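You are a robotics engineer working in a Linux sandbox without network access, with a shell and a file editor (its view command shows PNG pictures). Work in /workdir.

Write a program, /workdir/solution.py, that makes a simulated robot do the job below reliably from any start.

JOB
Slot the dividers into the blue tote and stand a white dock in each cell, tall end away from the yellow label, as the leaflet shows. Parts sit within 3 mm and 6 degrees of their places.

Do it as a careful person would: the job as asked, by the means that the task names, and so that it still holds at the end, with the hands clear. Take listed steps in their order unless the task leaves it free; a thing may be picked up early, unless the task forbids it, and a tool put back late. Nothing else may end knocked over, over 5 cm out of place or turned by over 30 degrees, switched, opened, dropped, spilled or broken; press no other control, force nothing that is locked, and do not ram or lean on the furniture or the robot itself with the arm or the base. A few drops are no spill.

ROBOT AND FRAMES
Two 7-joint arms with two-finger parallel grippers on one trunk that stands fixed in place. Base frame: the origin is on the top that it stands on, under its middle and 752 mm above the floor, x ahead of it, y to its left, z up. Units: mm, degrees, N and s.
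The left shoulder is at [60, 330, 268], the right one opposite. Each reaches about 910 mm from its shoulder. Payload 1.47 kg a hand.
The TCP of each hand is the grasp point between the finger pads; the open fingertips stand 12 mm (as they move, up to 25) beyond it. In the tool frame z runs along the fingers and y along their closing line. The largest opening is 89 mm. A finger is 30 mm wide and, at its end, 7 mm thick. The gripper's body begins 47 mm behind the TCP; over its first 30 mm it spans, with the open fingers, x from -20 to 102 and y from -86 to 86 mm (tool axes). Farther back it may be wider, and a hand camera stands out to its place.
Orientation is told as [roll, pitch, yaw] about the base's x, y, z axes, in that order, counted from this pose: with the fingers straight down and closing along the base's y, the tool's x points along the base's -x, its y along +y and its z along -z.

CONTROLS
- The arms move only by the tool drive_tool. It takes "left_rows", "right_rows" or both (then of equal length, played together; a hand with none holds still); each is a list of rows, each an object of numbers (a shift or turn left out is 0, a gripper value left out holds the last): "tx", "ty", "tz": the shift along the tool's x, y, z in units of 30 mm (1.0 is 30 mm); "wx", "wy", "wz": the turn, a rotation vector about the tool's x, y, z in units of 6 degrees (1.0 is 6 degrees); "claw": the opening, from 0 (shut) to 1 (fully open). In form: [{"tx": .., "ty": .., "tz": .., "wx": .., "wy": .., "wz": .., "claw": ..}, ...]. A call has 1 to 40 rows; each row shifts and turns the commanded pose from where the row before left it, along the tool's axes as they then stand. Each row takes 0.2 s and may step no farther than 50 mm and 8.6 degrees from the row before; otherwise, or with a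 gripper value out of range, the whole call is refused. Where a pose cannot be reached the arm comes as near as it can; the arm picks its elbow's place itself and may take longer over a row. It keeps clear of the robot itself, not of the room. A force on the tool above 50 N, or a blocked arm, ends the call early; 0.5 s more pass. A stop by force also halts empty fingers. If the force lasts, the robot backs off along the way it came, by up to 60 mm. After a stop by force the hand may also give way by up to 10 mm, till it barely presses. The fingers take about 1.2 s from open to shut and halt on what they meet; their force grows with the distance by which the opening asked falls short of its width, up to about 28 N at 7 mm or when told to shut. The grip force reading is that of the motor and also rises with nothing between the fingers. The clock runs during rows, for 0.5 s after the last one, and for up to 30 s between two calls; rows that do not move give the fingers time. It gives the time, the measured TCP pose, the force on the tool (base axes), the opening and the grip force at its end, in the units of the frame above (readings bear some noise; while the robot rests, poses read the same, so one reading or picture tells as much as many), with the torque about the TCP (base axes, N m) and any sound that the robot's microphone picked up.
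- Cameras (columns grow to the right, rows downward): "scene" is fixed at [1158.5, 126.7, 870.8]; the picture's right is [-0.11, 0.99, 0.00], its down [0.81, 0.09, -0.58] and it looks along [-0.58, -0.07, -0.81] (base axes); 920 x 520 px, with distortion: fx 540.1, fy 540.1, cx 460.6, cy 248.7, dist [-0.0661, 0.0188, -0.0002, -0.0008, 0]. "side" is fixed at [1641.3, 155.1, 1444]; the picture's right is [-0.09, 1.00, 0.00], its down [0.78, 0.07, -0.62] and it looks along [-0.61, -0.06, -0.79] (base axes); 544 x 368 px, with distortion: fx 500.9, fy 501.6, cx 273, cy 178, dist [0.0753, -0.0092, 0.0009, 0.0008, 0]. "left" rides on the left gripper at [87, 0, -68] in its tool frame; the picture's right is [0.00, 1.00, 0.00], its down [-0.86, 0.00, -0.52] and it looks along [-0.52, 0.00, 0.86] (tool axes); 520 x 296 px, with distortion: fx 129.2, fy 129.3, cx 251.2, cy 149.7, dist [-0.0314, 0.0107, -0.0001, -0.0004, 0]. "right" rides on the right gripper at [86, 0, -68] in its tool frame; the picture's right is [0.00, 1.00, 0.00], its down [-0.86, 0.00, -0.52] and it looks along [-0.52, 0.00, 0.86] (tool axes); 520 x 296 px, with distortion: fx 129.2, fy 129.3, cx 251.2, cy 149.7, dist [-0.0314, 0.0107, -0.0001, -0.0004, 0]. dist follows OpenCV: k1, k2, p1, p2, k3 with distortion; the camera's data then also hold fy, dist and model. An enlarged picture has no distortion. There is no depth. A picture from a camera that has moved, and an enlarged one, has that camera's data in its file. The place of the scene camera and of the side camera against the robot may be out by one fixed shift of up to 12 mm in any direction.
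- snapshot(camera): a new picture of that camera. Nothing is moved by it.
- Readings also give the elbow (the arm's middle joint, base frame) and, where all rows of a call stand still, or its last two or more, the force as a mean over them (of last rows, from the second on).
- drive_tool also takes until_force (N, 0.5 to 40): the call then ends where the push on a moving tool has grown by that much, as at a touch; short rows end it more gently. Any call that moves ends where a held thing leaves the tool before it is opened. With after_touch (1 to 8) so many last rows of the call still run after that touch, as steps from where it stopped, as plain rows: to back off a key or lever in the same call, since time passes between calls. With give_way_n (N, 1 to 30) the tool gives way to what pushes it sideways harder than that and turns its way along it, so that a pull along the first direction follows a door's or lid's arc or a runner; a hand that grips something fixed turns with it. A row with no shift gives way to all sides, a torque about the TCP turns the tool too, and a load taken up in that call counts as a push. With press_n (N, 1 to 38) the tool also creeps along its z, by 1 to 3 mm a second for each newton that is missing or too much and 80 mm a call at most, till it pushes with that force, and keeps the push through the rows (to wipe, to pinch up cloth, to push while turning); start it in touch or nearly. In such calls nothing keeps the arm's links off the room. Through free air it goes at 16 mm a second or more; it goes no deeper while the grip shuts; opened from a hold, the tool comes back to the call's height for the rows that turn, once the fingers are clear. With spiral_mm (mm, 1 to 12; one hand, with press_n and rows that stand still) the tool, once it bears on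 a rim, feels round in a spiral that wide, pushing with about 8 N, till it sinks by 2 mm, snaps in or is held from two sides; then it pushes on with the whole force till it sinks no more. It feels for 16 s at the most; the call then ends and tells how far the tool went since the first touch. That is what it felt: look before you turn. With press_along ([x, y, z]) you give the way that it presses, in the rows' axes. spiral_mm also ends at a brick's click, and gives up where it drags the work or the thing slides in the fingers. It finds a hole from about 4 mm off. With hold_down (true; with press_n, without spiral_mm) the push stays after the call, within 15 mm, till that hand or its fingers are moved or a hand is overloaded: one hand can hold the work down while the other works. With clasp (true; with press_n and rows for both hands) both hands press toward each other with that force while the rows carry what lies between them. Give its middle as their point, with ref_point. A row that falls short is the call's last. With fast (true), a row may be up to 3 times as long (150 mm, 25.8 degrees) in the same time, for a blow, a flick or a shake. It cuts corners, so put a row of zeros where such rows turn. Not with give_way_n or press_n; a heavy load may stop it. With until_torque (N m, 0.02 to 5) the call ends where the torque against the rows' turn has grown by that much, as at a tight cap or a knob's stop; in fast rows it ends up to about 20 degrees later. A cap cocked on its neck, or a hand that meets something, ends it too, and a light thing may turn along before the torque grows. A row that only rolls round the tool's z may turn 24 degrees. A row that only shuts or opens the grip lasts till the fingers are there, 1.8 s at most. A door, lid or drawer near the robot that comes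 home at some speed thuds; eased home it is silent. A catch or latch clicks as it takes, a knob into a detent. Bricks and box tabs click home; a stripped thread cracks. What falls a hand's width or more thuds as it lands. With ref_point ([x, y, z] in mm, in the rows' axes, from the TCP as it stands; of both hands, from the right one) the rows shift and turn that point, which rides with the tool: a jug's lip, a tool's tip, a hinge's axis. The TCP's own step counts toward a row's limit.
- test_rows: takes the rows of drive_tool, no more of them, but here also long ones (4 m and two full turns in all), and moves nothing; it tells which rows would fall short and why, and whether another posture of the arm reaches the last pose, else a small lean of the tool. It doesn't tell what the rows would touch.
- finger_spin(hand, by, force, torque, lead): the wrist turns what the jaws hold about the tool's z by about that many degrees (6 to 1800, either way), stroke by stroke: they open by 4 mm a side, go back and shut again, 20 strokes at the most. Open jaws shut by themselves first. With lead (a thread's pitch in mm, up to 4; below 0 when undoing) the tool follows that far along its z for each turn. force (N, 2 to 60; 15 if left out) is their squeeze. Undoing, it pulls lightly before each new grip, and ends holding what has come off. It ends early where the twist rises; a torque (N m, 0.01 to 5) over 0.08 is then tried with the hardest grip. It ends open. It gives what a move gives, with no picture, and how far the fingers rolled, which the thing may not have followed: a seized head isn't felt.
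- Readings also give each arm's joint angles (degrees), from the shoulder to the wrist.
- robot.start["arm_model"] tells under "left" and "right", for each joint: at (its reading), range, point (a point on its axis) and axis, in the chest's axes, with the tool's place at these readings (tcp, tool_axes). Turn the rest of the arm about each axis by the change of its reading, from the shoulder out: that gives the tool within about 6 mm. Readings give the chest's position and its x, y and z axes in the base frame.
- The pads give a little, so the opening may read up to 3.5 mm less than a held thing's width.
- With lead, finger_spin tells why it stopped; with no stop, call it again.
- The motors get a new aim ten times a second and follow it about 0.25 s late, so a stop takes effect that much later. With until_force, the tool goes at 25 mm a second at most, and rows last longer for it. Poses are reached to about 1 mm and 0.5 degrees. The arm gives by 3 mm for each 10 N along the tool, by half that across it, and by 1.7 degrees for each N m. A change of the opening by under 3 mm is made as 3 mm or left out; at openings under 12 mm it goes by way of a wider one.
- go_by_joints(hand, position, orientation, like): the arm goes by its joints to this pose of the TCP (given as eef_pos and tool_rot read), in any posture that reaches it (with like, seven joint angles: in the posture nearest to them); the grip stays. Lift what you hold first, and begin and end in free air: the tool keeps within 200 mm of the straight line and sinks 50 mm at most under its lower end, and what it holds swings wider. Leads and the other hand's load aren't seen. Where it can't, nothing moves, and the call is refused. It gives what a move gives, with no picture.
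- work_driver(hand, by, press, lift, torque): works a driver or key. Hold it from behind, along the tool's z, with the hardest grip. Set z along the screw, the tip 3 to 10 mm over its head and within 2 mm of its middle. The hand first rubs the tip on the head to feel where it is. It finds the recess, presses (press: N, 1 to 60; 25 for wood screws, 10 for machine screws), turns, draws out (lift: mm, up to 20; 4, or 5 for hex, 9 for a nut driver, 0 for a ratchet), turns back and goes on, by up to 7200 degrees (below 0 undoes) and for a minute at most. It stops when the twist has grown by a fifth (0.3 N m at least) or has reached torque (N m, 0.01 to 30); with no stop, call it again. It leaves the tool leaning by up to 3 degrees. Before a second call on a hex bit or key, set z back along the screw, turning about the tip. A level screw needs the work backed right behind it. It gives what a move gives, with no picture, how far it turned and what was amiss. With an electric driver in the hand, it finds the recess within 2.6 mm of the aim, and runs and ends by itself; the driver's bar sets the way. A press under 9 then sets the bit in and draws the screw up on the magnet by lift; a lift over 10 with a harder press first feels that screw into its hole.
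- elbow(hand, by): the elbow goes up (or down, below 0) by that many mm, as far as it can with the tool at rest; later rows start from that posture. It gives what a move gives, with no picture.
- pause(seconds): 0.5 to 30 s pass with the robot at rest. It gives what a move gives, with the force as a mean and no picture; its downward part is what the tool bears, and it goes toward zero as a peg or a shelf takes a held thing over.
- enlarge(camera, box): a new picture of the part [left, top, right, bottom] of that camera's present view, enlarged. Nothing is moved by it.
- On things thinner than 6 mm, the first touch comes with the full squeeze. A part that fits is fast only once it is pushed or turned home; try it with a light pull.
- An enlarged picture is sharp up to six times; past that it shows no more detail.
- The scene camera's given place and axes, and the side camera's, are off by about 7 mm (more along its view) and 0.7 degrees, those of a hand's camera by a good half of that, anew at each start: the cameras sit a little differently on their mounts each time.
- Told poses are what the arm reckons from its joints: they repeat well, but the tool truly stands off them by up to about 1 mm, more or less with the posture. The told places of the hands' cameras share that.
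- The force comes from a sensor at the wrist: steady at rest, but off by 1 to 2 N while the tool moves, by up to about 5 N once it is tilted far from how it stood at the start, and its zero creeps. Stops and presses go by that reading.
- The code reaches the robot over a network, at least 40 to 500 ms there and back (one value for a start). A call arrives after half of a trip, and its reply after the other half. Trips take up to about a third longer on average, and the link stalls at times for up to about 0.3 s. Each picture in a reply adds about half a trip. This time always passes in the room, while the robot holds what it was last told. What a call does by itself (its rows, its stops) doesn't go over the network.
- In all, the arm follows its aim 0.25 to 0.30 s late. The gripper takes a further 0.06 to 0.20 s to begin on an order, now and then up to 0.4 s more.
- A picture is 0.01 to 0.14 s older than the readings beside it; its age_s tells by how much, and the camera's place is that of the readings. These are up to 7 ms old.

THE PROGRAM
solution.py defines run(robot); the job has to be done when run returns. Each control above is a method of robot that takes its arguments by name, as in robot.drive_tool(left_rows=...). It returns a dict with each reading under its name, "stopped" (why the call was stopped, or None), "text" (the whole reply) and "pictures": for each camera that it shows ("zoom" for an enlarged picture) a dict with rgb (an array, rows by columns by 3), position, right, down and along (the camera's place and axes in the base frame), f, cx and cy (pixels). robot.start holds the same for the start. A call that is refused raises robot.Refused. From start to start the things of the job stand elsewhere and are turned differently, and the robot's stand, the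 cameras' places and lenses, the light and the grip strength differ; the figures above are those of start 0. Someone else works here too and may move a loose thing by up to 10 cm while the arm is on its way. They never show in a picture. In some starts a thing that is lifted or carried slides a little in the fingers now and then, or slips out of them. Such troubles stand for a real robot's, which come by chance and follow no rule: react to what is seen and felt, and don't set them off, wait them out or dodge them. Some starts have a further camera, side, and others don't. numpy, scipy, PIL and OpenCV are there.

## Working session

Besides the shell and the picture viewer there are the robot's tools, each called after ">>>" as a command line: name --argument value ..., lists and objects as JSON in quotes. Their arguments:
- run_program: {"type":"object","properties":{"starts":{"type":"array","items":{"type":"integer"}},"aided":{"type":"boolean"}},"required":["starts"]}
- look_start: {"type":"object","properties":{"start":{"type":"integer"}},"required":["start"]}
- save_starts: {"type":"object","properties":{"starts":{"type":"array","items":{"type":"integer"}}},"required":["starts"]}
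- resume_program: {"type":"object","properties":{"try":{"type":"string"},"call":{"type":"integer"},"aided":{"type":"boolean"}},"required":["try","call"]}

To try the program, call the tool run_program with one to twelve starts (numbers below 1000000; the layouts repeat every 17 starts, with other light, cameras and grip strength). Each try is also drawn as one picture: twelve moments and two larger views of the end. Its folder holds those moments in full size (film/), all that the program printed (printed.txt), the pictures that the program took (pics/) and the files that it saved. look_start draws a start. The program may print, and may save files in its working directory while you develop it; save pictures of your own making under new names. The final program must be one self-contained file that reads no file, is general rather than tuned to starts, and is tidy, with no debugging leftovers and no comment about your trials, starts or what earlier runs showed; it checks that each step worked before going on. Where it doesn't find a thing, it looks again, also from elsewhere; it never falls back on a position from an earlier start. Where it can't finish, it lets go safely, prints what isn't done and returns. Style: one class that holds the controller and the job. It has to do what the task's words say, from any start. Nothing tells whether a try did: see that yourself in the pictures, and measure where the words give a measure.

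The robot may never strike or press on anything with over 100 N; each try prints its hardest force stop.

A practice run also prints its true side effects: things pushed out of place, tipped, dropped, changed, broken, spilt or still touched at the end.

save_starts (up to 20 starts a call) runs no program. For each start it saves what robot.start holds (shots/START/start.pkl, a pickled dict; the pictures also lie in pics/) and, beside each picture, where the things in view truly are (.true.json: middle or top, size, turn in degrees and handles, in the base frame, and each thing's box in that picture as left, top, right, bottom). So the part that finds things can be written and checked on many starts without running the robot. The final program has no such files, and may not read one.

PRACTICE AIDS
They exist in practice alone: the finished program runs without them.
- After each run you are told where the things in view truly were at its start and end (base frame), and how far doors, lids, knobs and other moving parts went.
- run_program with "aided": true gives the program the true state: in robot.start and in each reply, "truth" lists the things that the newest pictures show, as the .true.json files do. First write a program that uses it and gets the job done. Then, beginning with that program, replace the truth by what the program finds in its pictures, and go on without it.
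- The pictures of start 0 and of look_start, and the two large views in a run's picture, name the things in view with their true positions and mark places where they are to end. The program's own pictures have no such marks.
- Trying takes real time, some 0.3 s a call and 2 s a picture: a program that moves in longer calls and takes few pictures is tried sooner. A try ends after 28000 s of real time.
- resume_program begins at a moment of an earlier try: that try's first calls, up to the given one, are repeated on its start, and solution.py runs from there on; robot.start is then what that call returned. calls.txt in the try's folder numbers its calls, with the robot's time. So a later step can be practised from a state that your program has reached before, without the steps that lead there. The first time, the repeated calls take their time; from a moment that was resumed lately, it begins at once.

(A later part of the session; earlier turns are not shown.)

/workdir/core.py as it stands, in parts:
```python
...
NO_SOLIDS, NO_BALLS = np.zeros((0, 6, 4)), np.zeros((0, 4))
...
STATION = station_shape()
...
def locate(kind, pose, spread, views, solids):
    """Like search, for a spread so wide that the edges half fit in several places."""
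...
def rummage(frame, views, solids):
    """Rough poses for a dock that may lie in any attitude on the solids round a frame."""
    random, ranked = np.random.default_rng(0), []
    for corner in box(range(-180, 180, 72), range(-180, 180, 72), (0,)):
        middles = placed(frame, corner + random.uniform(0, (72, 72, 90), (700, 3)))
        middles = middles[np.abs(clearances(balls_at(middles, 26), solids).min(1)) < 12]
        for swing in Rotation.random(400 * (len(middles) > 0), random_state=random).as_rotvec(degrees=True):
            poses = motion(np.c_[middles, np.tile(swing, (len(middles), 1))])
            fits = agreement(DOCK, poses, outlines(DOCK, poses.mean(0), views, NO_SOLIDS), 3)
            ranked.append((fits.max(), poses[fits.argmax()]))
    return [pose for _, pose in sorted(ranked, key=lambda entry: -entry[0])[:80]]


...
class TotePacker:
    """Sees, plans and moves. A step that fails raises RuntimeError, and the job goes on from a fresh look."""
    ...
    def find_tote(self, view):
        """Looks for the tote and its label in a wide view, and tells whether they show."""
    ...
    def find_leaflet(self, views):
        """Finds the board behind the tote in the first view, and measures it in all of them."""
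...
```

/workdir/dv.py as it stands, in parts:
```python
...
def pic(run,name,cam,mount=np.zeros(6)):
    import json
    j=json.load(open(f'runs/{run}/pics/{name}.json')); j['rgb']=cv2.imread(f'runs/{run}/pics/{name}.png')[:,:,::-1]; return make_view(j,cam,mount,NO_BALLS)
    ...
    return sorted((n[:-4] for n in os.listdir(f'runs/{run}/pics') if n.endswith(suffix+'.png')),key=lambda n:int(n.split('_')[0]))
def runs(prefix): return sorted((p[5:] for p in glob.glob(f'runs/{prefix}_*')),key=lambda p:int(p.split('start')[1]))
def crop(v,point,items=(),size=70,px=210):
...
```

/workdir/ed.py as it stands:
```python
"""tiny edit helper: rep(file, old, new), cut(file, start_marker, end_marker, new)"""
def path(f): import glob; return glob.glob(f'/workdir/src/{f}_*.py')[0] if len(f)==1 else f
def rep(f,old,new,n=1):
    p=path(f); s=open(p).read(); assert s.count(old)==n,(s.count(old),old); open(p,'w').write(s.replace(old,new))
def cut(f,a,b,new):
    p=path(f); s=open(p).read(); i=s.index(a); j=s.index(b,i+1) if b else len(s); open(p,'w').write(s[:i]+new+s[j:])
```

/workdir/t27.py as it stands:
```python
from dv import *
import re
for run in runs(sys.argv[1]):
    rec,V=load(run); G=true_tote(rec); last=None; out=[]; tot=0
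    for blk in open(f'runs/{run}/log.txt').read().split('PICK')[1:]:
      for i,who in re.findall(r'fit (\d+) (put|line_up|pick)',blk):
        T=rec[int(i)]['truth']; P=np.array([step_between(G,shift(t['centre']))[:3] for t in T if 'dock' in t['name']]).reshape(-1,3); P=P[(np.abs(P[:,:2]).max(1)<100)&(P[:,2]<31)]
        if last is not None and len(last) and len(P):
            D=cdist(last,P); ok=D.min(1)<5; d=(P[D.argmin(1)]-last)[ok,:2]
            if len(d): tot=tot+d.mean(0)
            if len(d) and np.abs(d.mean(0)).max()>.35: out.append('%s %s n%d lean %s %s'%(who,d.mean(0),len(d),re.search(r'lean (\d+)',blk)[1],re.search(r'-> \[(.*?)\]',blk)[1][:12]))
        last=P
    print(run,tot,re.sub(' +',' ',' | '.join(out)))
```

>>> run_program --starts '[216,217,218,219,220,221,222,223,224,225,226,227]' --aided true

```text
start 216: the program did not end by itself; ended at 617 s after 378 calls; force stops 0; side effects: tt dock9 is still touched; picture: runs/026_start216/film.png
truly, at the start (base frame, mm): long divider middle [341.0, 96.0, 20.0], turned 45.0 degrees; long divider middle [315.0, 123.0, 20.0], turned 45.0 degrees; long divider middle [288.0, 150.0, 20.0], turned 45.0 degrees; cross divider middle [684.0, 433.0, 20.0], turned 45.0 degrees; cross divider middle [657.0, 460.0, 20.0], turned 45.0 degrees; white charging dock middle [452.0, 90.0, 27.0], turned -3.0 degrees; white charging dock middle [446.0, -20.0, 27.0], turned 44.0 degrees; white charging dock middle [390.0, -104.0, 27.0], turned -154.0 degrees; white charging dock middle [227.0, 159.0, 18.0], turned 135.0 degrees; white charging dock middle [386.0, 45.0, 27.0], turned 46.0 degrees; white charging dock middle [343.0, -27.0, 27.0], turned -46.0 degrees; white charging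 dock middle [743.0, 240.0, 27.0], turned 44.0 degrees; white charging dock middle [795.0, 324.0, 27.0], turned 48.0 degrees; white charging dock middle [851.0, 378.0, 27.0], turned 49.0 degrees; white charging dock middle [680.0, 334.0, 27.0], turned 48.0 degrees; white charging dock middle [734.0, 386.0, 27.0], turned 42.0 degrees
truly, at the end (base frame, mm): long divider middle [520.0, 182.0, 24.0], turned 134.0 degrees; long divider middle [557.0, 219.0, 24.0], turned 134.0 degrees; long divider middle [594.0, 255.0, 24.0], turned 134.0 degrees; cross divider middle [582.0, 193.0, 24.0], turned 44.0 degrees; cross divider middle [531.0, 245.0, 24.0], turned 44.0 degrees; white charging dock middle [501.0, 166.0, 31.0], turned 45.0 degrees; white charging dock middle [587.0, 140.0, 51.0], turned -149.0 degrees; white charging dock middle [485.0, 254.0, 31.0], turned 44.0 degrees; white charging dock middle [449.0, 217.0, 31.0], turned 45.0 degrees; white charging dock middle [560.0, 326.0, 31.0], turned 45.0 degrees; white charging dock middle [523.0, 290.0, 31.0], turned 45.0 degrees; white charging dock middle [743.0, 240.0, 27.0], turned 44.0 degrees; white charging dock middle [795.0, 324.0, 27.0], turned 48.0 degrees; white charging dock middle [851.0, 378.0, 27.0], turned 49.0 degrees; white charging dock middle [538.0, 201.0, 73.0], turned 45.0 degrees; white charging dock middle [734.0, 386.0, 27.0], turned 42.0 degrees

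start 217: the program ran to its end; ended at 784 s after 575 calls; force stops 0; side effects: none; picture: runs/026_start217/film.png
truly, at the start (base frame, mm): long divider middle [319.0, 116.0, 20.0], turned 43.0 degrees; long divider middle [293.0, 144.0, 20.0], turned 43.0 degrees; long divider middle [267.0, 172.0, 20.0], turned 43.0 degrees; cross divider middle [673.0, 440.0, 20.0], turned 43.0 degrees; cross divider middle [647.0, 468.0, 20.0], turned 43.0 degrees; white charging dock middle [494.0, 64.0, 27.0], turned 31.0 degrees; white charging dock middle [419.0, -3.0, 27.0], turned 42.0 degrees; white charging dock middle [347.0, -89.0, 27.0], turned -100.0 degrees; white charging dock middle [418.0, 115.0, 27.0], turned 46.0 degrees; white charging dock middle [362.0, 63.0, 27.0], turned 44.0 degrees; white charging dock middle [281.0, 5.0, 27.0], turned -7.0 degrees; white charging dock middle [724.0, 276.0, 27.0], turned 43.0 degrees; white charging dock middle [781.0, 328.0, 27.0], turned 46.0 degrees; white charging dock middle [804.0, 447.0, 27.0], turned 99.0 degrees; white charging dock middle [649.0, 337.0, 27.0], turned -162.0 degrees; white charging dock middle [721.0, 392.0, 27.0], turned 40.0 degrees
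truly, at the end (base frame, mm): long divider middle [501.0, 196.0, 24.0], turned 132.0 degrees; long divider middle [539.0, 231.0, 24.0], turned 132.0 degrees; long divider middle [577.0, 266.0, 24.0], turned 132.0 degrees; cross divider middle [563.0, 204.0, 24.0], turned 42.0 degrees; cross divider middle [514.0, 258.0, 24.0], turned 42.0 degrees; white charging dock middle [519.0, 214.0, 31.0], turned 43.0 degrees; white charging dock middle [480.0, 180.0, 31.0], turned 44.0 degrees; white charging dock middle [430.0, 235.0, 31.0], turned 42.0 degrees; white charging dock middle [545.0, 339.0, 31.0], turned 44.0 degrees; white charging dock middle [507.0, 304.0, 31.0], turned 44.0 degrees; white charging dock middle [469.0, 269.0, 31.0], turned 43.0 degrees; white charging dock middle [568.0, 160.0, 31.0], turned 42.0 degrees; white charging dock middle [607.0, 195.0, 31.0], turned 42.0 degrees; white charging dock middle [645.0, 229.0, 31.0], turned 42.0 degrees; white charging dock middle [557.0, 250.0, 31.0], turned 43.0 degrees; white charging dock middle [530.0, 123.0, 31.0], turned 42.0 degrees

start 218: the program ran to its end; ended at 892 s after 647 calls; force stops 0; side effects: none; picture: runs/026_start218/film.png
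truly, at the start (base frame, mm): long divider middle [343.0, 140.0, 24.0], turned 50.0 degrees; long divider middle [314.0, 165.0, 24.0], turned 50.0 degrees; long divider middle [285.0, 189.0, 24.0], turned 50.0 degrees; cross divider middle [654.0, 506.0, 24.0], turned 50.0 degrees; cross divider middle [625.0, 531.0, 24.0], turned 50.0 degrees; white charging dock middle [535.0, 66.0, 31.0], turned 107.0 degrees; white charging dock middle [336.0, 26.0, 31.0], turned 83.0 degrees; white charging dock middle [401.0, -64.0, 30.0], turned 167.0 degrees; white charging dock middle [423.0, 169.0, 31.0], turned 138.0 degrees; white charging dock middle [393.0, 93.0, 31.0], turned 51.0 degrees; white charging dock middle [233.0, 196.0, 22.0], turned -38.0 degrees; white charging dock middle [785.0, 305.0, 27.0], turned 24.0 degrees; white charging dock middle [775.0, 408.0, 31.0], turned 53.0 degrees; white charging dock middle [826.0, 467.0, 31.0], turned 54.0 degrees; white charging dock middle [659.0, 407.0, 31.0], turned 53.0 degrees; white charging dock middle [708.0, 464.0, 31.0], turned 48.0 degrees
truly, at the end (base frame, mm): long divider middle [515.0, 242.0, 28.0], turned 140.0 degrees; long divider middle [548.0, 281.0, 28.0], turned 140.0 degrees; long divider middle [581.0, 321.0, 28.0], turned 140.0 degrees; cross divider middle [575.0, 257.0, 28.0], turned 50.0 degrees; cross divider middle [520.0, 305.0, 28.0], turned 50.0 degrees; white charging dock middle [530.0, 263.0, 35.0], turned 49.0 degrees; white charging dock middle [540.0, 389.0, 35.0], turned 50.0 degrees; white charging dock middle [497.0, 223.0, 35.0], turned 50.0 degrees; white charging dock middle [474.0, 310.0, 35.0], turned 48.0 degrees; white charging dock middle [508.0, 350.0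, 35.0], turned 49.0 degrees; white charging dock middle [440.0, 271.0, 35.0], turned 49.0 degrees; white charging dock middle [619.0, 254.0, 35.0], turned 48.0 degrees; white charging dock middle [553.0, 175.0, 35.0], turned 49.0 degrees; white charging dock middle [652.0, 294.0, 35.0], turned 49.0 degrees; white charging dock middle [564.0, 301.0, 35.0], turned 49.0 degrees; white charging dock middle [596.0, 342.0, 35.0], turned 51.0 degrees

start 219: the program ran to its end; ended at 989 s after 592 calls; force stops 0; side effects: none; picture: runs/026_start219/film.png
truly, at the start (base frame, mm): long divider middle [347.0, 96.0, 18.0], turned 43.0 degrees; long divider middle [321.0, 124.0, 18.0], turned 43.0 degrees; long divider middle [295.0, 152.0, 18.0], turned 43.0 degrees; cross divider middle [701.0, 420.0, 18.0], turned 43.0 degrees; cross divider middle [675.0, 448.0, 18.0], turned 43.0 degrees; white charging dock middle [522.0, -3.0, 24.0], turned 58.0 degrees; white charging dock middle [447.0, -23.0, 25.0], turned 42.0 degrees; white charging dock middle [390.0, -103.0, 24.0], turned -40.0 degrees; white charging dock middle [197.0, 124.0, 16.0], turned -55.0 degrees; white charging dock middle [418.0, 84.0, 25.0], turned -138.0 degrees; white charging dock middle [318.0, -10.0, 25.0], turned -26.0 degrees; white charging dock middle [752.0, 256.0, 25.0], turned 43.0 degrees; white charging dock middle [808.0, 308.0, 25.0], turned 46.0 degrees; white charging dock middle [823.0, 430.0, 25.0], turned 51.0 degrees; white charging dock middle [693.0, 322.0, 25.0], turned 46.0 degrees; white charging dock middle [749.0, 372.0, 25.0], turned 40.0 degrees
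truly, at the end (base frame, mm): long divider middle [529.0, 175.0, 22.0], turned 132.0 degrees; long divider middle [567.0, 210.0, 22.0], turned 132.0 degrees; long divider middle [605.0, 245.0, 22.0], turned 133.0 degrees; cross divider middle [591.0, 183.0, 22.0], turned 43.0 degrees; cross divider middle [542.0, 237.0, 22.0], turned 43.0 degrees; white charging dock middle [547.0, 195.0, 29.0], turned 43.0 degrees; white charging dock middle [509.0, 159.0, 29.0], turned 42.0 degrees; white charging dock middle [535.0, 283.0, 29.0], turned 43.0 degrees; white charging dock middle [459.0, 213.0, 29.0], turned 43.0 degrees; white charging dock middle [573.0, 317.0, 29.0], turned 42.0 degrees; white charging dock middle [497.0, 248.0, 29.0], turned 43.0 degrees; white charging dock middle [597.0, 141.0, 29.0], turned 43.0 degrees; white charging dock middle [634.0, 175.0, 29.0], turned 43.0 degrees; white charging dock middle [673.0, 209.0, 29.0], turned 43.0 degrees; white charging dock middle [585.0, 229.0, 29.0], turned 43.0 degrees; white charging dock middle [560.0, 105.0, 29.0], turned 43.0 degrees

start 220: the program ran to its end; ended at 781 s after 619 calls; force stops 0; side effects: none; picture: runs/026_start220/film.png
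truly, at the start (base frame, mm): long divider middle [477.0, -132.0, 17.0], turned 94.0 degrees; long divider middle [439.0, -134.0, 17.0], turned 94.0 degrees; long divider middle [401.0, -137.0, 17.0], turned 94.0 degrees; cross divider middle [444.0, 347.0, 17.0], turned 94.0 degrees; cross divider middle [406.0, 344.0, 17.0], turned 94.0 degrees; white charging dock middle [627.0, -48.0, 24.0], turned 98.0 degrees; white charging dock middle [633.0, -128.0, 24.0], turned 94.0 degrees; white charging dock middle [674.0, -232.0, 24.0], turned -43.0 degrees; white charging dock middle [540.0, -55.0, 24.0], turned 98.0 degrees; white charging dock middle [545.0, -131.0, 24.0], turned 95.0 degrees; white charging dock middle [550.0, -207.0, 24.0], turned 91.0 degrees; white charging dock middle [626.0, 289.0, 24.0], turned -74.0 degrees; white charging dock middle [667.0, 380.0, 20.0], turned 96.0 degrees; white charging dock middle [594.0, 470.0, 24.0], turned 52.0 degrees; white charging dock middle [496.0, 281.0, 24.0], turned -87.0 degrees; white charging dock middle [557.0, 363.0, 24.0], turned -4.0 degrees
truly, at the end (base frame, mm): long divider middle [528.0, 61.0, 21.0], turned -176.0 degrees; long divider middle [524.0, 112.0, 21.0], turned -176.0 degrees; long divider middle [520.0, 163.0, 21.0], turned -176.0 degrees; cross divider middle [560.0, 115.0, 21.0], turned 94.0 degrees; cross divider middle [488.0, 109.0, 21.0], turned 94.0 degrees; white charging dock middle [590.0, 194.0, 28.0], turned 94.0 degrees; white charging dock middle [598.0, 92.0, 28.0], turned 94.0 degrees; white charging dock middle [593.0, 143.0, 28.0], turned 94.0 degrees; white charging dock middle [521.0, 139.0, 28.0], turned 95.0 degrees; white charging dock middle [529.0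, 35.0, 28.0], turned 95.0 degrees; white charging dock middle [443.0, 183.0, 28.0], turned 94.0 degrees; white charging dock middle [519.0, 188.0, 28.0], turned 94.0 degrees; white charging dock middle [602.0, 39.0, 28.0], turned 95.0 degrees; white charging dock middle [524.0, 86.0, 28.0], turned 94.0 degrees; white charging dock middle [455.0, 29.0, 28.0], turned 93.0 degrees; white charging dock middle [447.0, 131.0, 28.0], turned 95.0 degrees

start 221: the program ran to its end; ended at 1069 s after 690 calls; force stops 0; side effects: none; picture: runs/026_start221/film.png
truly, at the start (base frame, mm): long divider middle [318.0, 38.0, 18.0], turned 38.0 degrees; long divider middle [295.0, 68.0, 18.0], turned 38.0 degrees; long divider middle [271.0, 98.0, 18.0], turned 38.0 degrees; cross divider middle [695.0, 335.0, 18.0], turned 38.0 degrees; cross divider middle [671.0, 365.0, 18.0], turned 38.0 degrees; white charging dock middle [472.0, -39.0, 25.0], turned 43.0 degrees; white charging dock middle [410.0, -89.0, 25.0], turned 38.0 degrees; white charging dock middle [353.0, -134.0, 25.0], turned 42.0 degrees; white charging dock middle [417.0, 30.0, 25.0], turned 42.0 degrees; white charging dock middle [357.0, -18.0, 25.0], turned 40.0 degrees; white charging dock middle [306.0, -55.0, 25.0], turned 34.0 degrees; white charging dock middle [788.0, 116.0, 21.0], turned -122.0 degrees; white charging dock middle [829.0, 196.0, 25.0], turned 180.0 degrees; white charging dock middle [893.0, 266.0, 25.0], turned 12.0 degrees; white charging dock middle [680.0, 237.0, 25.0], turned 42.0 degrees; white charging dock middle [739.0, 284.0, 25.0], turned 36.0 degrees
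truly, at the end (base frame, mm): long divider middle [504.0, 104.0, 22.0], turned 128.0 degrees; long divider middle [545.0, 137.0, 22.0], turned 128.0 degrees; long divider middle [585.0, 168.0, 22.0], turned 128.0 degrees; cross divider middle [568.0, 107.0, 22.0], turned 38.0 degrees; cross divider middle [522.0, 165.0, 22.0], turned 38.0 degrees; white charging dock middle [524.0, 122.0, 29.0], turned 39.0 degrees; white charging dock middle [520.0, 211.0, 29.0], turned 38.0 degrees; white charging dock middle [438.0, 148.0, 29.0], turned 39.0 degrees; white charging dock middle [484.0, 90.0, 29.0], turned 38.0 degrees; white charging dock middle [560.0, 242.0, 29.0], turned 39.0 degrees; white charging dock middle [479.0, 179.0, 29.0], turned 39.0 degrees; white charging dock middle [570.0, 64.0, 29.0], turned 38.0 degrees; white charging dock middle [610.0, 96.0, 29.0], turned 38.0 degrees; white charging dock middle [651.0, 127.0, 29.0], turned 39.0 degrees; white charging dock middle [565.0, 153.0, 29.0], turned 38.0 degrees; white charging dock middle [605.0, 185.0, 29.0], turned 38.0 degrees

start 222: the program ran to its end; ended at 960 s after 602 calls; force stops 0; side effects: none; picture: runs/026_start222/film.png
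truly, at the start (base frame, mm): long divider middle [313.0, 102.0, 16.0], turned 44.0 degrees; long divider middle [287.0, 129.0, 16.0], turned 44.0 degrees; long divider middle [260.0, 156.0, 16.0], turned 44.0 degrees; cross divider middle [657.0, 437.0, 16.0], turned 44.0 degrees; cross divider middle [630.0, 464.0, 16.0], turned 44.0 degrees; white charging dock middle [474.0, 41.0, 23.0], turned 49.0 degrees; white charging dock middle [417.0, -14.0, 23.0], turned 44.0 degrees; white charging dock middle [386.0, -89.0, 23.0], turned 91.0 degrees; white charging dock middle [413.0, 104.0, 23.0], turned 48.0 degrees; white charging dock middle [358.0, 51.0, 23.0], turned 46.0 degrees; white charging dock middle [303.0, -3.0, 23.0], turned 42.0 degrees; white charging dock middle [748.0, 231.0, 21.0], turned -149.0 degrees; white charging dock middle [768.0, 328.0, 23.0], turned 47.0 degrees; white charging dock middle [814.0, 416.0, 23.0], turned -58.0 degrees; white charging dock middle [676.0, 298.0, 23.0], turned 129.0 degrees; white charging dock middle [707.0, 390.0, 23.0], turned 42.0 degrees
truly, at the end (base frame, mm): long divider middle [494.0, 187.0, 20.0], turned 134.0 degrees; long divider middle [531.0, 224.0, 20.0], turned 134.0 degrees; long divider middle [568.0, 259.0, 20.0], turned 134.0 degrees; cross divider middle [556.0, 197.0, 20.0], turned 44.0 degrees; cross divider middle [505.0, 250.0, 20.0], turned 44.0 degrees; white charging dock middle [510.0, 207.0, 27.0], turned 45.0 degrees; white charging dock middle [473.0, 170.0, 27.0], turned 44.0 degrees; white charging dock middle [424.0, 223.0, 27.0], turned 44.0 degrees; white charging dock middle [533.0, 331.0, 27.0], turned 45.0 degrees; white charging dock middle [461.0, 258.0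, 27.0], turned 45.0 degrees; white charging dock middle [496.0, 295.0, 27.0], turned 45.0 degrees; white charging dock middle [563.0, 154.0, 27.0], turned 45.0 degrees; white charging dock middle [599.0, 190.0, 27.0], turned 46.0 degrees; white charging dock middle [637.0, 224.0, 27.0], turned 45.0 degrees; white charging dock middle [549.0, 241.0, 27.0], turned 44.0 degrees; white charging dock middle [525.0, 119.0, 27.0], turned 45.0 degrees

start 223: the program ran to its end; ended at 1006 s after 583 calls; force stops 0; side effects: none; picture: runs/026_start223/film.png
truly, at the start (base frame, mm): long divider middle [363.0, 131.0, 26.0], turned 47.0 degrees; long divider middle [335.0, 157.0, 26.0], turned 47.0 degrees; long divider middle [307.0, 184.0, 26.0], turned 47.0 degrees; cross divider middle [692.0, 481.0, 26.0], turned 47.0 degrees; cross divider middle [664.0, 507.0, 26.0], turned 47.0 degrees; white charging dock middle [549.0, 50.0, 32.0], turned 40.0 degrees; white charging dock middle [472.0, 20.0, 33.0], turned 46.0 degrees; white charging dock middle [422.0, -33.0, 33.0], turned 50.0 degrees; white charging dock middle [462.0, 138.0, 33.0], turned 50.0 degrees; white charging dock middle [401.0, 88.0, 33.0], turned -170.0 degrees; white charging dock middle [357.0, 27.0, 33.0], turned 44.0 degrees; white charging dock middle [755.0, 321.0, 33.0], turned 48.0 degrees; white charging dock middle [808.0, 376.0, 33.0], turned 50.0 degrees; white charging dock middle [861.0, 433.0, 33.0], turned 51.0 degrees; white charging dock middle [692.0, 382.0, 33.0], turned 50.0 degrees; white charging dock middle [743.0, 436.0, 33.0], turned 45.0 degrees
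truly, at the end (base frame, mm): long divider middle [538.0, 225.0, 30.0], turned 137.0 degrees; long divider middle [573.0, 262.0, 30.0], turned 137.0 degrees; long divider middle [609.0, 300.0, 30.0], turned 137.0 degrees; cross divider middle [601.0, 237.0, 30.0], turned 47.0 degrees; cross divider middle [546.0, 288.0, 30.0], turned 47.0 degrees; white charging dock middle [554.0, 245.0, 37.0], turned 47.0 degrees; white charging dock middle [519.0, 208.0, 37.0], turned 47.0 degrees; white charging dock middle [572.0, 370.0, 37.0], turned 47.0 degrees; white charging dock middle [536.0, 333.0, 37.0], turned 48.0 degrees; white charging dock middle [466.0, 259.0, 37.0], turned 47.0 degrees; white charging dock middle [502.0, 294.0, 37.0], turned 47.0 degrees; white charging dock middle [624.0, 320.0, 37.0], turned 48.0 degrees; white charging dock middle [608.0, 194.0, 37.0], turned 46.0 degrees; white charging dock middle [679.0, 269.0, 37.0], turned 47.0 degrees; white charging dock middle [589.0, 281.0, 37.0], turned 46.0 degrees; white charging dock middle [573.0, 157.0, 37.0], turned 46.0 degrees

start 224: the program ran to its end; ended at 906 s after 602 calls; force stops 0; side effects: none; picture: runs/026_start224/film.png
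truly, at the start (base frame, mm): long divider middle [260.0, -131.0, 22.0], turned 0.0 degrees; long divider middle [260.0, -93.0, 22.0], turned 0.0 degrees; long divider middle [260.0, -55.0, 22.0], turned 0.0 degrees; cross divider middle [740.0, -131.0, 22.0], turned 0.0 degrees; cross divider middle [740.0, -93.0, 22.0], turned 0.0 degrees; white charging dock middle [333.0, -287.0, 29.0], turned 4.0 degrees; white charging dock middle [253.0, -287.0, 29.0], turned 0.0 degrees; white charging dock middle [181.0, -287.0, 29.0], turned 3.0 degrees; white charging dock middle [332.0, -199.0, 29.0], turned 4.0 degrees; white charging dock middle [256.0, -199.0, 29.0], turned 1.0 degrees; white charging dock middle [180.0, -199.0, 29.0], turned -3.0 degrees; white charging dock middle [667.0, -287.0, 29.0], turned 1.0 degrees; white charging dock middle [743.0, -287.0, 29.0], turned 3.0 degrees; white charging dock middle [821.0, -287.0, 29.0], turned 4.0 degrees; white charging dock middle [667.0, -199.0, 29.0], turned 3.0 degrees; white charging dock middle [743.0, -199.0, 29.0], turned -2.0 degrees
truly, at the end (base frame, mm): long divider middle [551.0, -195.0, 26.0], turned -90.0 degrees; long divider middle [500.0, -195.0, 26.0], turned -90.0 degrees; long divider middle [448.0, -195.0, 26.0], turned -90.0 degrees; cross divider middle [499.0, -158.0, 26.0], turned 0.0 degrees; cross divider middle [500.0, -231.0, 26.0], turned 0.0 degrees; white charging dock middle [423.0, -193.0, 33.0], turned 1.0 degrees; white charging dock middle [526.0, -119.0, 33.0], turned 1.0 degrees; white charging dock middle [422.0, -120.0, 33.0], turned 1.0 degrees; white charging dock middle [474.0, -194.0, 33.0], turned 1.0 degrees; white charging dock middle [576.0, -121.0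, 33.0], turned 0.0 degrees; white charging dock middle [473.0, -121.0, 33.0], turned 1.0 degrees; white charging dock middle [526.0, -193.0, 33.0], turned 1.0 degrees; white charging dock middle [422.0, -267.0, 33.0], turned 2.0 degrees; white charging dock middle [577.0, -267.0, 33.0], turned 1.0 degrees; white charging dock middle [577.0, -193.0, 33.0], turned 1.0 degrees; white charging dock middle [474.0, -267.0, 33.0], turned 2.0 degrees

start 225: the program ran to its end; ended at 955 s after 559 calls; force stops 0; side effects: none; picture: runs/026_start225/film.png
truly, at the start (base frame, mm): long divider middle [359.0, 72.0, 22.0], turned 50.0 degrees; long divider middle [330.0, 97.0, 22.0], turned 50.0 degrees; long divider middle [301.0, 121.0, 22.0], turned 50.0 degrees; cross divider middle [669.0, 438.0, 22.0], turned 50.0 degrees; cross divider middle [640.0, 463.0, 22.0], turned 50.0 degrees; white charging dock middle [525.0, 27.0, 29.0], turned 54.0 degrees; white charging dock middle [473.0, -34.0, 29.0], turned 49.0 degrees; white charging dock middle [446.0, -116.0, 29.0], turned -9.0 degrees; white charging dock middle [457.0, 84.0, 29.0], turned 53.0 degrees; white charging dock middle [408.0, 25.0, 29.0], turned 51.0 degrees; white charging dock middle [349.0, -42.0, 29.0], turned 14.0 degrees; white charging dock middle [741.0, 282.0, 29.0], turned 51.0 degrees; white charging dock middle [788.0, 324.0, 29.0], turned 39.0 degrees; white charging dock middle [883.0, 393.0, 29.0], turned -89.0 degrees; white charging dock middle [674.0, 339.0, 29.0], turned 53.0 degrees; white charging dock middle [723.0, 397.0, 29.0], turned 48.0 degrees
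truly, at the end (base frame, mm): long divider middle [530.0, 174.0, 26.0], turned 139.0 degrees; long divider middle [563.0, 213.0, 26.0], turned 139.0 degrees; long divider middle [596.0, 253.0, 26.0], turned 140.0 degrees; cross divider middle [591.0, 189.0, 26.0], turned 49.0 degrees; cross divider middle [534.0, 237.0, 26.0], turned 49.0 degrees; white charging dock middle [545.0, 195.0, 33.0], turned 50.0 degrees; white charging dock middle [511.0, 156.0, 33.0], turned 51.0 degrees; white charging dock middle [489.0, 243.0, 33.0], turned 50.0 degrees; white charging dock middle [556.0, 320.0, 33.0], turned 50.0 degrees; white charging dock middle [523.0, 281.0, 33.0], turned 50.0 degrees; white charging dock middle [455.0, 204.0, 33.0], turned 51.0 degrees; white charging dock middle [567.0, 109.0, 33.0], turned 50.0 degrees; white charging dock middle [634.0, 187.0, 33.0], turned 49.0 degrees; white charging dock middle [668.0, 225.0, 33.0], turned 50.0 degrees; white charging dock middle [578.0, 234.0, 33.0], turned 51.0 degrees; white charging dock middle [611.0, 273.0, 33.0], turned 50.0 degrees

start 226: the program ran to its end; ended at 906 s after 620 calls; force stops 0; side effects: none; picture: runs/026_start226/film.png
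truly, at the start (base frame, mm): long divider middle [358.0, 35.0, 19.0], turned 38.0 degrees; long divider middle [335.0, 65.0, 19.0], turned 38.0 degrees; long divider middle [311.0, 95.0, 19.0], turned 38.0 degrees; cross divider middle [736.0, 331.0, 19.0], turned 38.0 degrees; cross divider middle [712.0, 361.0, 19.0], turned 38.0 degrees; white charging dock middle [512.0, -43.0, 26.0], turned 43.0 degrees; white charging dock middle [449.0, -92.0, 26.0], turned 38.0 degrees; white charging dock middle [382.0, -176.0, 26.0], turned 56.0 degrees; white charging dock middle [457.0, 26.0, 26.0], turned 42.0 degrees; white charging dock middle [397.0, -21.0, 26.0], turned 39.0 degrees; white charging dock middle [337.0, -68.0, 26.0], turned 35.0 degrees; white charging dock middle [775.0, 163.0, 26.0], turned 39.0 degrees; white charging dock middle [859.0, 157.0, 24.0], turned 33.0 degrees; white charging dock middle [702.0, 415.0, 26.0], turned 105.0 degrees; white charging dock middle [721.0, 233.0, 26.0], turned 42.0 degrees; white charging dock middle [780.0, 279.0, 26.0], turned 36.0 degrees
truly, at the end (base frame, mm): long divider middle [545.0, 101.0, 23.0], turned 128.0 degrees; long divider middle [586.0, 132.0, 23.0], turned 128.0 degrees; long divider middle [626.0, 164.0, 23.0], turned 128.0 degrees; cross divider middle [608.0, 103.0, 23.0], turned 38.0 degrees; cross divider middle [563.0, 161.0, 23.0], turned 38.0 degrees; white charging dock middle [565.0, 117.0, 30.0], turned 38.0 degrees; white charging dock middle [560.0, 208.0, 30.0], turned 39.0 degrees; white charging dock middle [479.0, 144.0, 30.0], turned 39.0 degrees; white charging dock middle [523.0, 87.0, 30.0], turned 37.0 degrees; white charging dock middle [600.0, 239.0, 30.0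], turned 38.0 degrees; white charging dock middle [519.0, 176.0, 30.0], turned 39.0 degrees; white charging dock middle [569.0, 29.0, 30.0], turned 38.0 degrees; white charging dock middle [650.0, 92.0, 30.0], turned 39.0 degrees; white charging dock middle [605.0, 149.0, 30.0], turned 38.0 degrees; white charging dock middle [645.0, 182.0, 30.0], turned 39.0 degrees; white charging dock middle [610.0, 60.0, 30.0], turned 37.0 degrees

start 227: the program ran to its end; ended at 863 s after 666 calls; force stops 0; side effects: none; picture: runs/026_start227/film.png
truly, at the start (base frame, mm): long divider middle [340.0, 42.0, 19.0], turned 42.0 degrees; long divider middle [315.0, 71.0, 19.0], turned 42.0 degrees; long divider middle [290.0, 99.0, 19.0], turned 42.0 degrees; cross divider middle [699.0, 361.0, 19.0], turned 42.0 degrees; cross divider middle [674.0, 389.0, 19.0], turned 42.0 degrees; white charging dock middle [498.0, -26.0, 26.0], turned 46.0 degrees; white charging dock middle [461.0, -97.0, 26.0], turned 33.0 degrees; white charging dock middle [384.0, -127.0, 26.0], turned 45.0 degrees; white charging dock middle [440.0, 40.0, 26.0], turned 45.0 degrees; white charging dock middle [382.0, -11.0, 26.0], turned 43.0 degrees; white charging dock middle [325.0, -62.0, 26.0], turned 39.0 degrees; white charging dock middle [786.0, 137.0, 22.0], turned 10.0 degrees; white charging dock middle [805.0, 246.0, 26.0], turned 45.0 degrees; white charging dock middle [864.0, 298.0, 26.0], turned 46.0 degrees; white charging dock middle [691.0, 262.0, 26.0], turned 45.0 degrees; white charging dock middle [747.0, 312.0, 26.0], turned 39.0 degrees
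truly, at the end (base frame, mm): long divider middle [525.0, 120.0, 23.0], turned 132.0 degrees; long divider middle [563.0, 154.0, 23.0], turned 132.0 degrees; long divider middle [602.0, 188.0, 23.0], turned 132.0 degrees; cross divider middle [588.0, 127.0, 23.0], turned 42.0 degrees; cross divider middle [539.0, 182.0, 23.0], turned 41.0 degrees; white charging dock middle [543.0, 138.0, 30.0], turned 40.0 degrees; white charging dock middle [571.0, 260.0, 30.0], turned 42.0 degrees; white charging dock middle [494.0, 194.0, 30.0], turned 43.0 degrees; white charging dock middle [504.0, 104.0, 30.0], turned 42.0 degrees; white charging dock middle [533.0, 228.0, 30.0], turned 44.0 degrees; white charging dock middle [455.0, 159.0, 30.0], turned 42.0 degrees; white charging dock middle [630.0, 116.0, 30.0], turned 41.0 degrees; white charging dock middle [554.0, 47.0, 30.0], turned 44.0 degrees; white charging dock middle [668.0, 152.0, 30.0], turned 44.0 degrees; white charging dock middle [581.0, 173.0, 30.0], turned 43.0 degrees; white charging dock middle [620.0, 206.0, 30.0], turned 42.0 degrees
```

```bash
cd /workdir; cat runs/026_start216/printed.txt | tail; grep LIMITS runs/026_start216/log.txt; tail -32 runs/026_start216/log.txt | cut -c1-220; tail -3 runs/026_start216/calls.txt; python3 dg.py 026 | cut -c1-220; grep -h "^END" runs/026_*/log.txt
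```

```text
LIMITS [(-1, -1), (-1, -1), (-1, -1)]
  SEATED [26.2 74.5 27.5 -0.  -0.   0.2]
PICK 279 dock left cost -2.0 0.0 1.0 [-243.6   -2.7   23.5   -0.     0.     1. ] -> [77.1 73.4 32.5 -0. ] lean 0 w 35 t 443.0 real 507 cpu 94 rss 496
  like off 280 [ 40.9   0.8  -0.  133.3   0.   45.8  -3. ] [-16.1  -0.1  16.4   0.3  -0.6  -0.2   0.7]
  fit 178 pick dock 0.69 alt 0.48 moved [-0.6  0.5 -0.   0.  -0.   0.5] ERR [ 1.1 -0.8  0.5] yaw 0.6 tilt 0/0
  opening 35.1
  fit 180 line_up dock 0.56 moved [-0.2 -0.2  0.5  0.2  0.2 -0.1] ERR [0.8 0.2 1.5] yaw 0.9 tilt 0/1
  fit 181 line_up dock 0.57 moved [-0.1  0.1 -0.   0.1  0.1 -0.1] ERR [0.7 0.2 1.2] yaw 0.4 tilt 0/0
  fit 182 line_up dock 0.57 moved [ 0.   0.1 -0.1 -0.   0.   0.1] ERR [ 1.  -0.1  1.1] yaw 1.0 tilt 0/0
  lower True [-0.5 -0.3 -2.2] opening 35.1 [ 0.1  0.1 -0.3]
  fit 183 put dock 0.79 alt 0.34 moved [ 0.2  0.4 -5.  -0.  -0.  -0.3] ERR [0.8 0.  0.5] yaw -0.3 tilt 0/0
  SEATED [77.3 73.8 27.5 -0.  -0.  -0.3]
PICK 311 dock left cost -2.0 0.0 1.0 [-166.3  -16.6   23.5   -0.    -0.   -47.5] -> [-77.1  -0.   32.5  -0. ] lean 0 w 35 t 480.8 real 543 cpu 95 rss 496
  fit 185 pick dock 0.66 alt 0.42 moved [ 0.7  0.1 -0.  -0.   0.   1.1] ERR [ 1.  -0.7  0.5] yaw 1.7 tilt 0/0
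  opening 35.5
  fit 187 line_up dock 0.60 moved [ 0.5 -1.   0.3  0.2  0.1 -0.3] ERR [ 1.7 -0.9  1. ] yaw 1.6 tilt 0/0
  fit 188 line_up dock 0.60 moved [ 0.  -0.4 -0.   0.  -0.  -0.3] ERR [ 1.6 -1.1  1. ] yaw 1.0 tilt 0/0
  lower True [ 0.2 -0.2 -0.9] opening 35.5 [ 0.2  0.  -0.6]
  fit 189 put dock 0.81 alt 0.30 moved [ 1.1  1.6 -5.  -0.  -0.   0.8] ERR [ 2.4 -1.   0.5] yaw 0.9 tilt 0/0
  SEATED [-76.    1.6  27.5  -0.   -0.    0.8]
PICK 338 dock left cost -2.0 0.0 0.1 [-246.5  -91.3   23.5   -0.     0.    -0.7] -> [-25.7  -0.   32.5  -0. ] lean 0 w 35 t 517.2 real 578 cpu 96 rss 496
  fit 191 pick dock 0.68 alt 0.37 moved [-1.1  1.4 -0.   0.  -0.   0.7] ERR [ 1.3 -0.1  0.5] yaw 1.1 tilt 0/0
  opening 35.1
  stop 347 go_by_joints stopped (left hand): the held thing left the tool; the comma
  forget dock [-247.6  -89.9   23.5    0.    -0.    -0. ]
Setback: a dock slipped out.
SURVEY 347 [-26.1   1.6 135.1] True real 594
  adopt dock 0.68 [-34.7 -78.2  48.3  47.2 107.1 -93. ] ERR [ 1.4 -1.5  1.3] yaw 5.2 tilt 98/101
  LOST 227 []
PICK 361 dock left cost -2.0 0.0 0.1 [167.7  -5.   23.6   0.   -0.    2.5] -> [-25.7  -0.   32.5  -0. ] lean 0 w 35 t 556.4 real 711 cpu 169 rss 506
  fit 228 pick dock 0.71 alt 0.42 moved [-0.  -0.1 -0.1  0.  -0.   0.6] ERR [0.7 0.4 0.5] yaw 0.2 tilt 0/0
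  opening 35.1
  fit 230 line_up dock 0.61 moved [ 0.7 -0.8  0.9  0.4 -0.   0.1] ERR [ 2.2 -1.   1. ] yaw 0.3 tilt 0/0
376 611.3 s drive_tool
377 615.2 s enlarge
378 617.0 s enlarge

== 216 L12   opening 35.1 t 230 line_up dock 0.61 moved [ 0.7 -0.8  0.9  0.4 -0.   0.1] ERR [ 2.2 -1.   1. ] yaw 0.3 tilt 0/0
  190 !dock:slipped_out. S <161 > P207:35/8 OK
  347 !dock:slipped_out. S <227 > P361:35/0
== 217 L13 The tote is packed. calls 575 t 783.2 real 940 cpu 82 rss 343
  233 !dock:could_not_be_ S <159 > P256:35/0 OK
== 218 L14 The tote is packed. calls 647 t 890.4 real 1208 cpu 186 rss 466
  150 stuck OK
  470 !dock:could_not_be_ S <227 > LEAFLET P510:35/15 OK
== 219 L15 The tote is packed. calls 592 t 986.8 real 1158 cpu 164 rss 455
  142 !cross:could_not_be S <189 > P158:2/0 OK
  226 !dock:slipped_out. S <239 > P243:35/1 OK
  417 !dock:slipped_out. S ?dock <305 > P431:35/0 OK
== 220 L16 The tote is packed. calls 619 t 781.0 real 958 cpu 60 rss 321
== 221 L0 The tote is packed. calls 690 t 1066.4 real 1183 cpu 93 rss 354
  235 !dock:could_not_be_ S <159 > P262:35/0 OK
== 222 L1 The tote is packed. calls 602 t 958.1 real 1090 cpu 81 rss 327
  382 stuck OK
  541 !dock:slipped_out. S <229 > P556:35/14 OK
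== 223 L2 The tote is packed. calls 583 t 1003.8 real 1220 cpu 166 rss 464
  196 !dock:could_not_be_ S <158 > P220:35/0 OK
== 224 L3 The tote is packed. calls 602 t 905.6 real 1020 cpu 63 rss 295
  288 !dock:slipped_out. S <176 > P308:35/0 OK
== 225 L4 The tote is packed. calls 559 t 951.5 real 1052 cpu 66 rss 332
== 226 L5 The tote is packed. calls 620 t 904.2 real 1055 cpu 95 rss 337
  563 !dock:slipped_out. S REFUSED REFUSED ?dock <226 > P582:35/30 OK
== 227 L6 The tote is packed. calls 666 t 861.2 real 1048 cpu 80 rss 349
  65 stuck OK
  246 !dock:is_not_where_ S <167 > P264:35/0 OK
END calls 575 t 783.2 real 940 cpu 82 rss 343
END calls 647 t 890.4 real 1208 cpu 186 rss 466
END calls 592 t 986.8 real 1158 cpu 164 rss 455
END calls 619 t 781.0 real 958 cpu 60 rss 321
END calls 690 t 1066.4 real 1183 cpu 93 rss 354
END calls 602 t 958.1 real 1090 cpu 81 rss 327
END calls 583 t 1003.8 real 1220 cpu 166 rss 464
END calls 602 t 905.6 real 1020 cpu 63 rss 295
END calls 559 t 951.5 real 1052 cpu 66 rss 332
END calls 620 t 904.2 real 1055 cpu 95 rss 337
END calls 666 t 861.2 real 1048 cpu 80 rss 349
```

```bash
cd /workdir && cat /sys/fs/cgroup/memory.events /sys/fs/cgroup/memory.max /sys/fs/cgroup/memory.peak 2>&1; dmesg 2>&1 | tail -5; free -m; ls -la runs/026_start216 | head; grep -h "^PICK" runs/026_start216/log.txt | awk '{print $2,$NF}' | xargs; grep -h "^PICK" runs/026_start220/log.txt | awk '{print $2,$NF}' | xargs; grep -n REFUSED -B3 -A3 runs/026_start226/log.txt | cut -c1-200; python3 ev.py 026 | cut -c1-200; python3 t26.py 026 | tail -8; python3 t27.py 026 | tail
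```

```text
cat: /sys/fs/cgroup/memory.events: No such file or directory
cat: /sys/fs/cgroup/memory.max: No such file or directory
cat: /sys/fs/cgroup/memory.peak: No such file or directory
bash: line 415: dmesg: command not found
               total        used        free      shared  buff/cache   available
Mem:            3984         403        2881          13         955        3581
Swap:              0           0           0
total 1512
drwxr-xr-x  4 agent agent    4096 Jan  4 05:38 .
drwxr-xr-x 89 agent agent    4096 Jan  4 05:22 ..
-rw-r--r--  1 agent agent    8145 Jan  1  1970 calls.txt
drwxr-xr-x  2 agent agent    4096 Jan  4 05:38 film
-rw-r--r--  1 agent agent 1424664 Jan  1  1970 film.png
-rw-r--r--  1 agent agent   11339 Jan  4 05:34 log.txt
drwxr-xr-x  2 agent agent   12288 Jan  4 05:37 pics
-rw-r--r--  1 agent agent       0 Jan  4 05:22 printed.txt
-rw-r--r--  1 agent agent   76966 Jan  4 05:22 solution.py
42 278 70 278 97 278 124 278 151 278 178 279 207 496 229 496 256 496 279 496 311 496 338 496 361 506
44 277 74 277 102 277 129 277 159 277 191 282 218 282 251 296 278 296 313 301 345 307 372 307 407 310 442 312 472 312 500 312 530 314 557 317 584 317
175-  forget dock [ 336.3 -101.6   24.1    1.     1.5 -112.4]
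176-Setback: a dock slipped out.
177-SURVEY 564 [322.6 -96.4  67.5] True real 969
178:REFUSED 565 go_by_joints it found no way there; nothing moved
179:REFUSED 567 go_by_joints it found no way there; nothing moved
180-  adopt dock 0.73 [289.4 -84.3  23.5   0.   -0.   69.9] ERR [212.5 -87.2  -3.6] yaw 68.8 tilt 0/0
181-  LOST 226 []
182-PICK 582 dock left cost 5.5 0.0 0.3 [289.4 -84.3  23.5   0.   -0.   69.9] -> [ 77.1 -73.4  32.5   0. ] lean 30 w 35 t 828.7 real 999 cpu 94 rss 332Traceback (most recent call last):
  File "/workdir/ev.py", line 13, in <module>
    rec,V=load(run); G=true_tote(rec); F=rec[-1]['tote']; T=next(r['truth'] for r in rec[::-1] if len(r['truth'])>=16); E=errs([t for t in T if 'dock' in t['name'] or 'divider' in t['name']],G); D=E[E[:,0]>4]; d=np.hypot(D[:,1],D[:,2])
          ~~~~^^^^^
  File "/workdir/dv.py", line 8, in load
    rec,vs=pickle.load(open(glob.glob(f'runs/{run}/log.pkl')[0],'rb'))
                            ~~~~~~~~~~~~~~~~~~~~~~~~~~~~~~~~^^^
IndexError: list index out of range
Traceback (most recent call last):
  File "/workdir/t26.py", line 5, in <module>
    rec,V=load(run); F=rec[-1]['tote']; T=next(r['truth'] for r in rec[::-1] if len(r['truth'])>=16); H=final_tote(T,F); G=true_tote(rec)
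          ~~~~^^^^^
  File "/workdir/dv.py", line 8, in load
    rec,vs=pickle.load(open(glob.glob(f'runs/{run}/log.pkl')[0],'rb'))
                            ~~~~~~~~~~~~~~~~~~~~~~~~~~~~~~~~^^^
IndexError: list index out of range
Traceback (most recent call last):
  File "/workdir/t27.py", line 4, in <module>
    rec,V=load(run); G=true_tote(rec); last=None; out=[]; tot=0
          ~~~~^^^^^
  File "/workdir/dv.py", line 8, in load
    rec,vs=pickle.load(open(glob.glob(f'runs/{run}/log.pkl')[0],'rb'))
                            ~~~~~~~~~~~~~~~~~~~~~~~~~~~~~~~~^^^
IndexError: list index out of range
```

```bash
cd /workdir && python3 - <<'E'
from ed import *
rep('b','ranked.append((fits.max(), poses[fits.argmax()]))','ranked.append((fits.max(), poses[fits.argmax()].copy()))')
rep('dv.py',"for p in glob.glob(f'runs/{prefix}_*'))","for p in glob.glob(f'runs/{prefix}_*') if glob.glob(p+'/log.pkl'))")
E
./build.sh dev.py; cat > t44.py <<'E'
import resource
R=lambda s:print(s,resource.getrusage(0).ru_maxrss//1000)
R('0'); from dv import *; R('import')
v=pic('026_start220','000_scene','scene'); d=TotePacker.__new__(TotePacker); d.find_tote(v); R('tote'); d.find_leaflet([v]); R('leaflet')
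locate(STATION,d.tote,np.array([21,21,21,.7,.7,.7]),[v],NO_SOLIDS); R('locate')
E
python3 t44.py; python3 ev.py 026 | cut -c1-200; python3 t26.py 026 | tail -8; python3 t27.py 026 | tail -12 | cut -c1-200
```

```text
0 10
import 82
tote 137
leaflet 182
locate 182
start217 mean [-0.3  1.7  0.5  0.4] sd [0.7 0.9 0.  0.8] worst [2.4 2.4 3.3] yaw 2 div 0.8
start218 mean [ 0.   0.9  0.5 -0.5] sd [0.4 0.7 0.  0.8] worst [1.5 1.6 1.9] yaw 2 div 1.2
start219 mean [-0.2  1.2  0.5  0.4] sd [0.6 0.5 0.  0.4] worst [1.8 1.8 1.9] yaw 1 div 1.1
start220 mean [-0.2  1.6  0.5  0.3] sd [0.8 0.9 0.  0.6] worst [2.8 2.8 2.9] yaw 1 div 1.0
start221 mean [-0.5  1.7  0.5  0.2] sd [0.2 0.5 0.  0.5] worst [2.2 2.5 2.7] yaw 1 div 1.9
start222 mean [0.4 0.5 0.5 0.5] sd [0.5 1.1 0.  0.6] worst [1.5 1.9 2. ] yaw 2 div 1.6
start223 mean [-0.3  2.1  0.5  0.2] sd [0.6 0.7 0.  0.7] worst [2.7 3.  3.1] yaw 1 div 1.3
start224 mean [-0.4  1.5  0.5  1.1] sd [0.5 0.6 0.  0.5] worst [2.  2.  2.6] yaw 2 div 1.0
start225 mean [-0.3  1.5  0.5  0.4] sd [0.3 0.8 0.  0.6] worst [2.3 2.5 2.6] yaw 1 div 1.1
start226 mean [-0.7  2.   0.5  0.2] sd [0.3 0.6 0.  0.7] worst [2.6 2.7 3.3] yaw 1 div 1.3
start227 mean [0.8 1.1 0.5 0.9] sd [0.6 0.9 0.  1.2] worst [2.3 2.4 2.5] yaw 2 div 1.7
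all [-0.16, 1.44, 0.67, 0.88] hover seen [0.03, -0.01, 0.34, 0.34] hover true [-0.14, 0.0, 0.62, 0.77] hover vis err [0.17, -0.01, 0.58, 0.74] put vis err [0.47, -0.06, 0.63, 0.65] hover->put true [0.
-1 1 15 [ -0.32   1.01  -0.2    1.07  -0.23  -0.08   0.09  -0.01  -0.64  -0.08  -1.    18.2  220.53] [0.58 0.92 0.68 0.92]
1 0 37 [  0.19   1.7    0.79   1.53   0.06   0.04  -0.04   0.     0.16   0.38   1.     0.27 222.14] [0.62 0.68 0.61 0.55]
1 1 16 [ -0.06   1.39  -0.04   1.23  -0.07  -0.25   0.06  -0.08  -0.2   -0.02   1.    22.44 222.81] [0.67 0.91 0.44 0.84]
0 [4, 6, 9] [ 0.03  0.58 -0.67  0.12] 0.44
1 [5, 7, 8] [ 1.53  0.58 -0.07  0.1 ] 0.75
2 [4, 9] [0.32 0.71 0.33] 0.49
3 [5, 8] [1.42 0.57 0.02] 0.64
put vis err [ 0.36 -0.12] [0.47 0.43] worst [2.77 2.79 2.79 2.85 3.08 3.1 ]
026_start217 [0. 0.] 
026_start218 [0. 0.] 
026_start219 [0. 0.] 
026_start220 [-0.1  0.4] line_up [0. 0.5] n2 lean 0 77.1 73.4 32
026_start221 [0. 0.] 
026_start222 [0. 0.] 
026_start223 [0. 0.] 
026_start224 [-0.1  0.1] 
026_start225 [0. 0.] 
026_start226 [0. 0.] 
026_start227 [-0.   0.3] 
```

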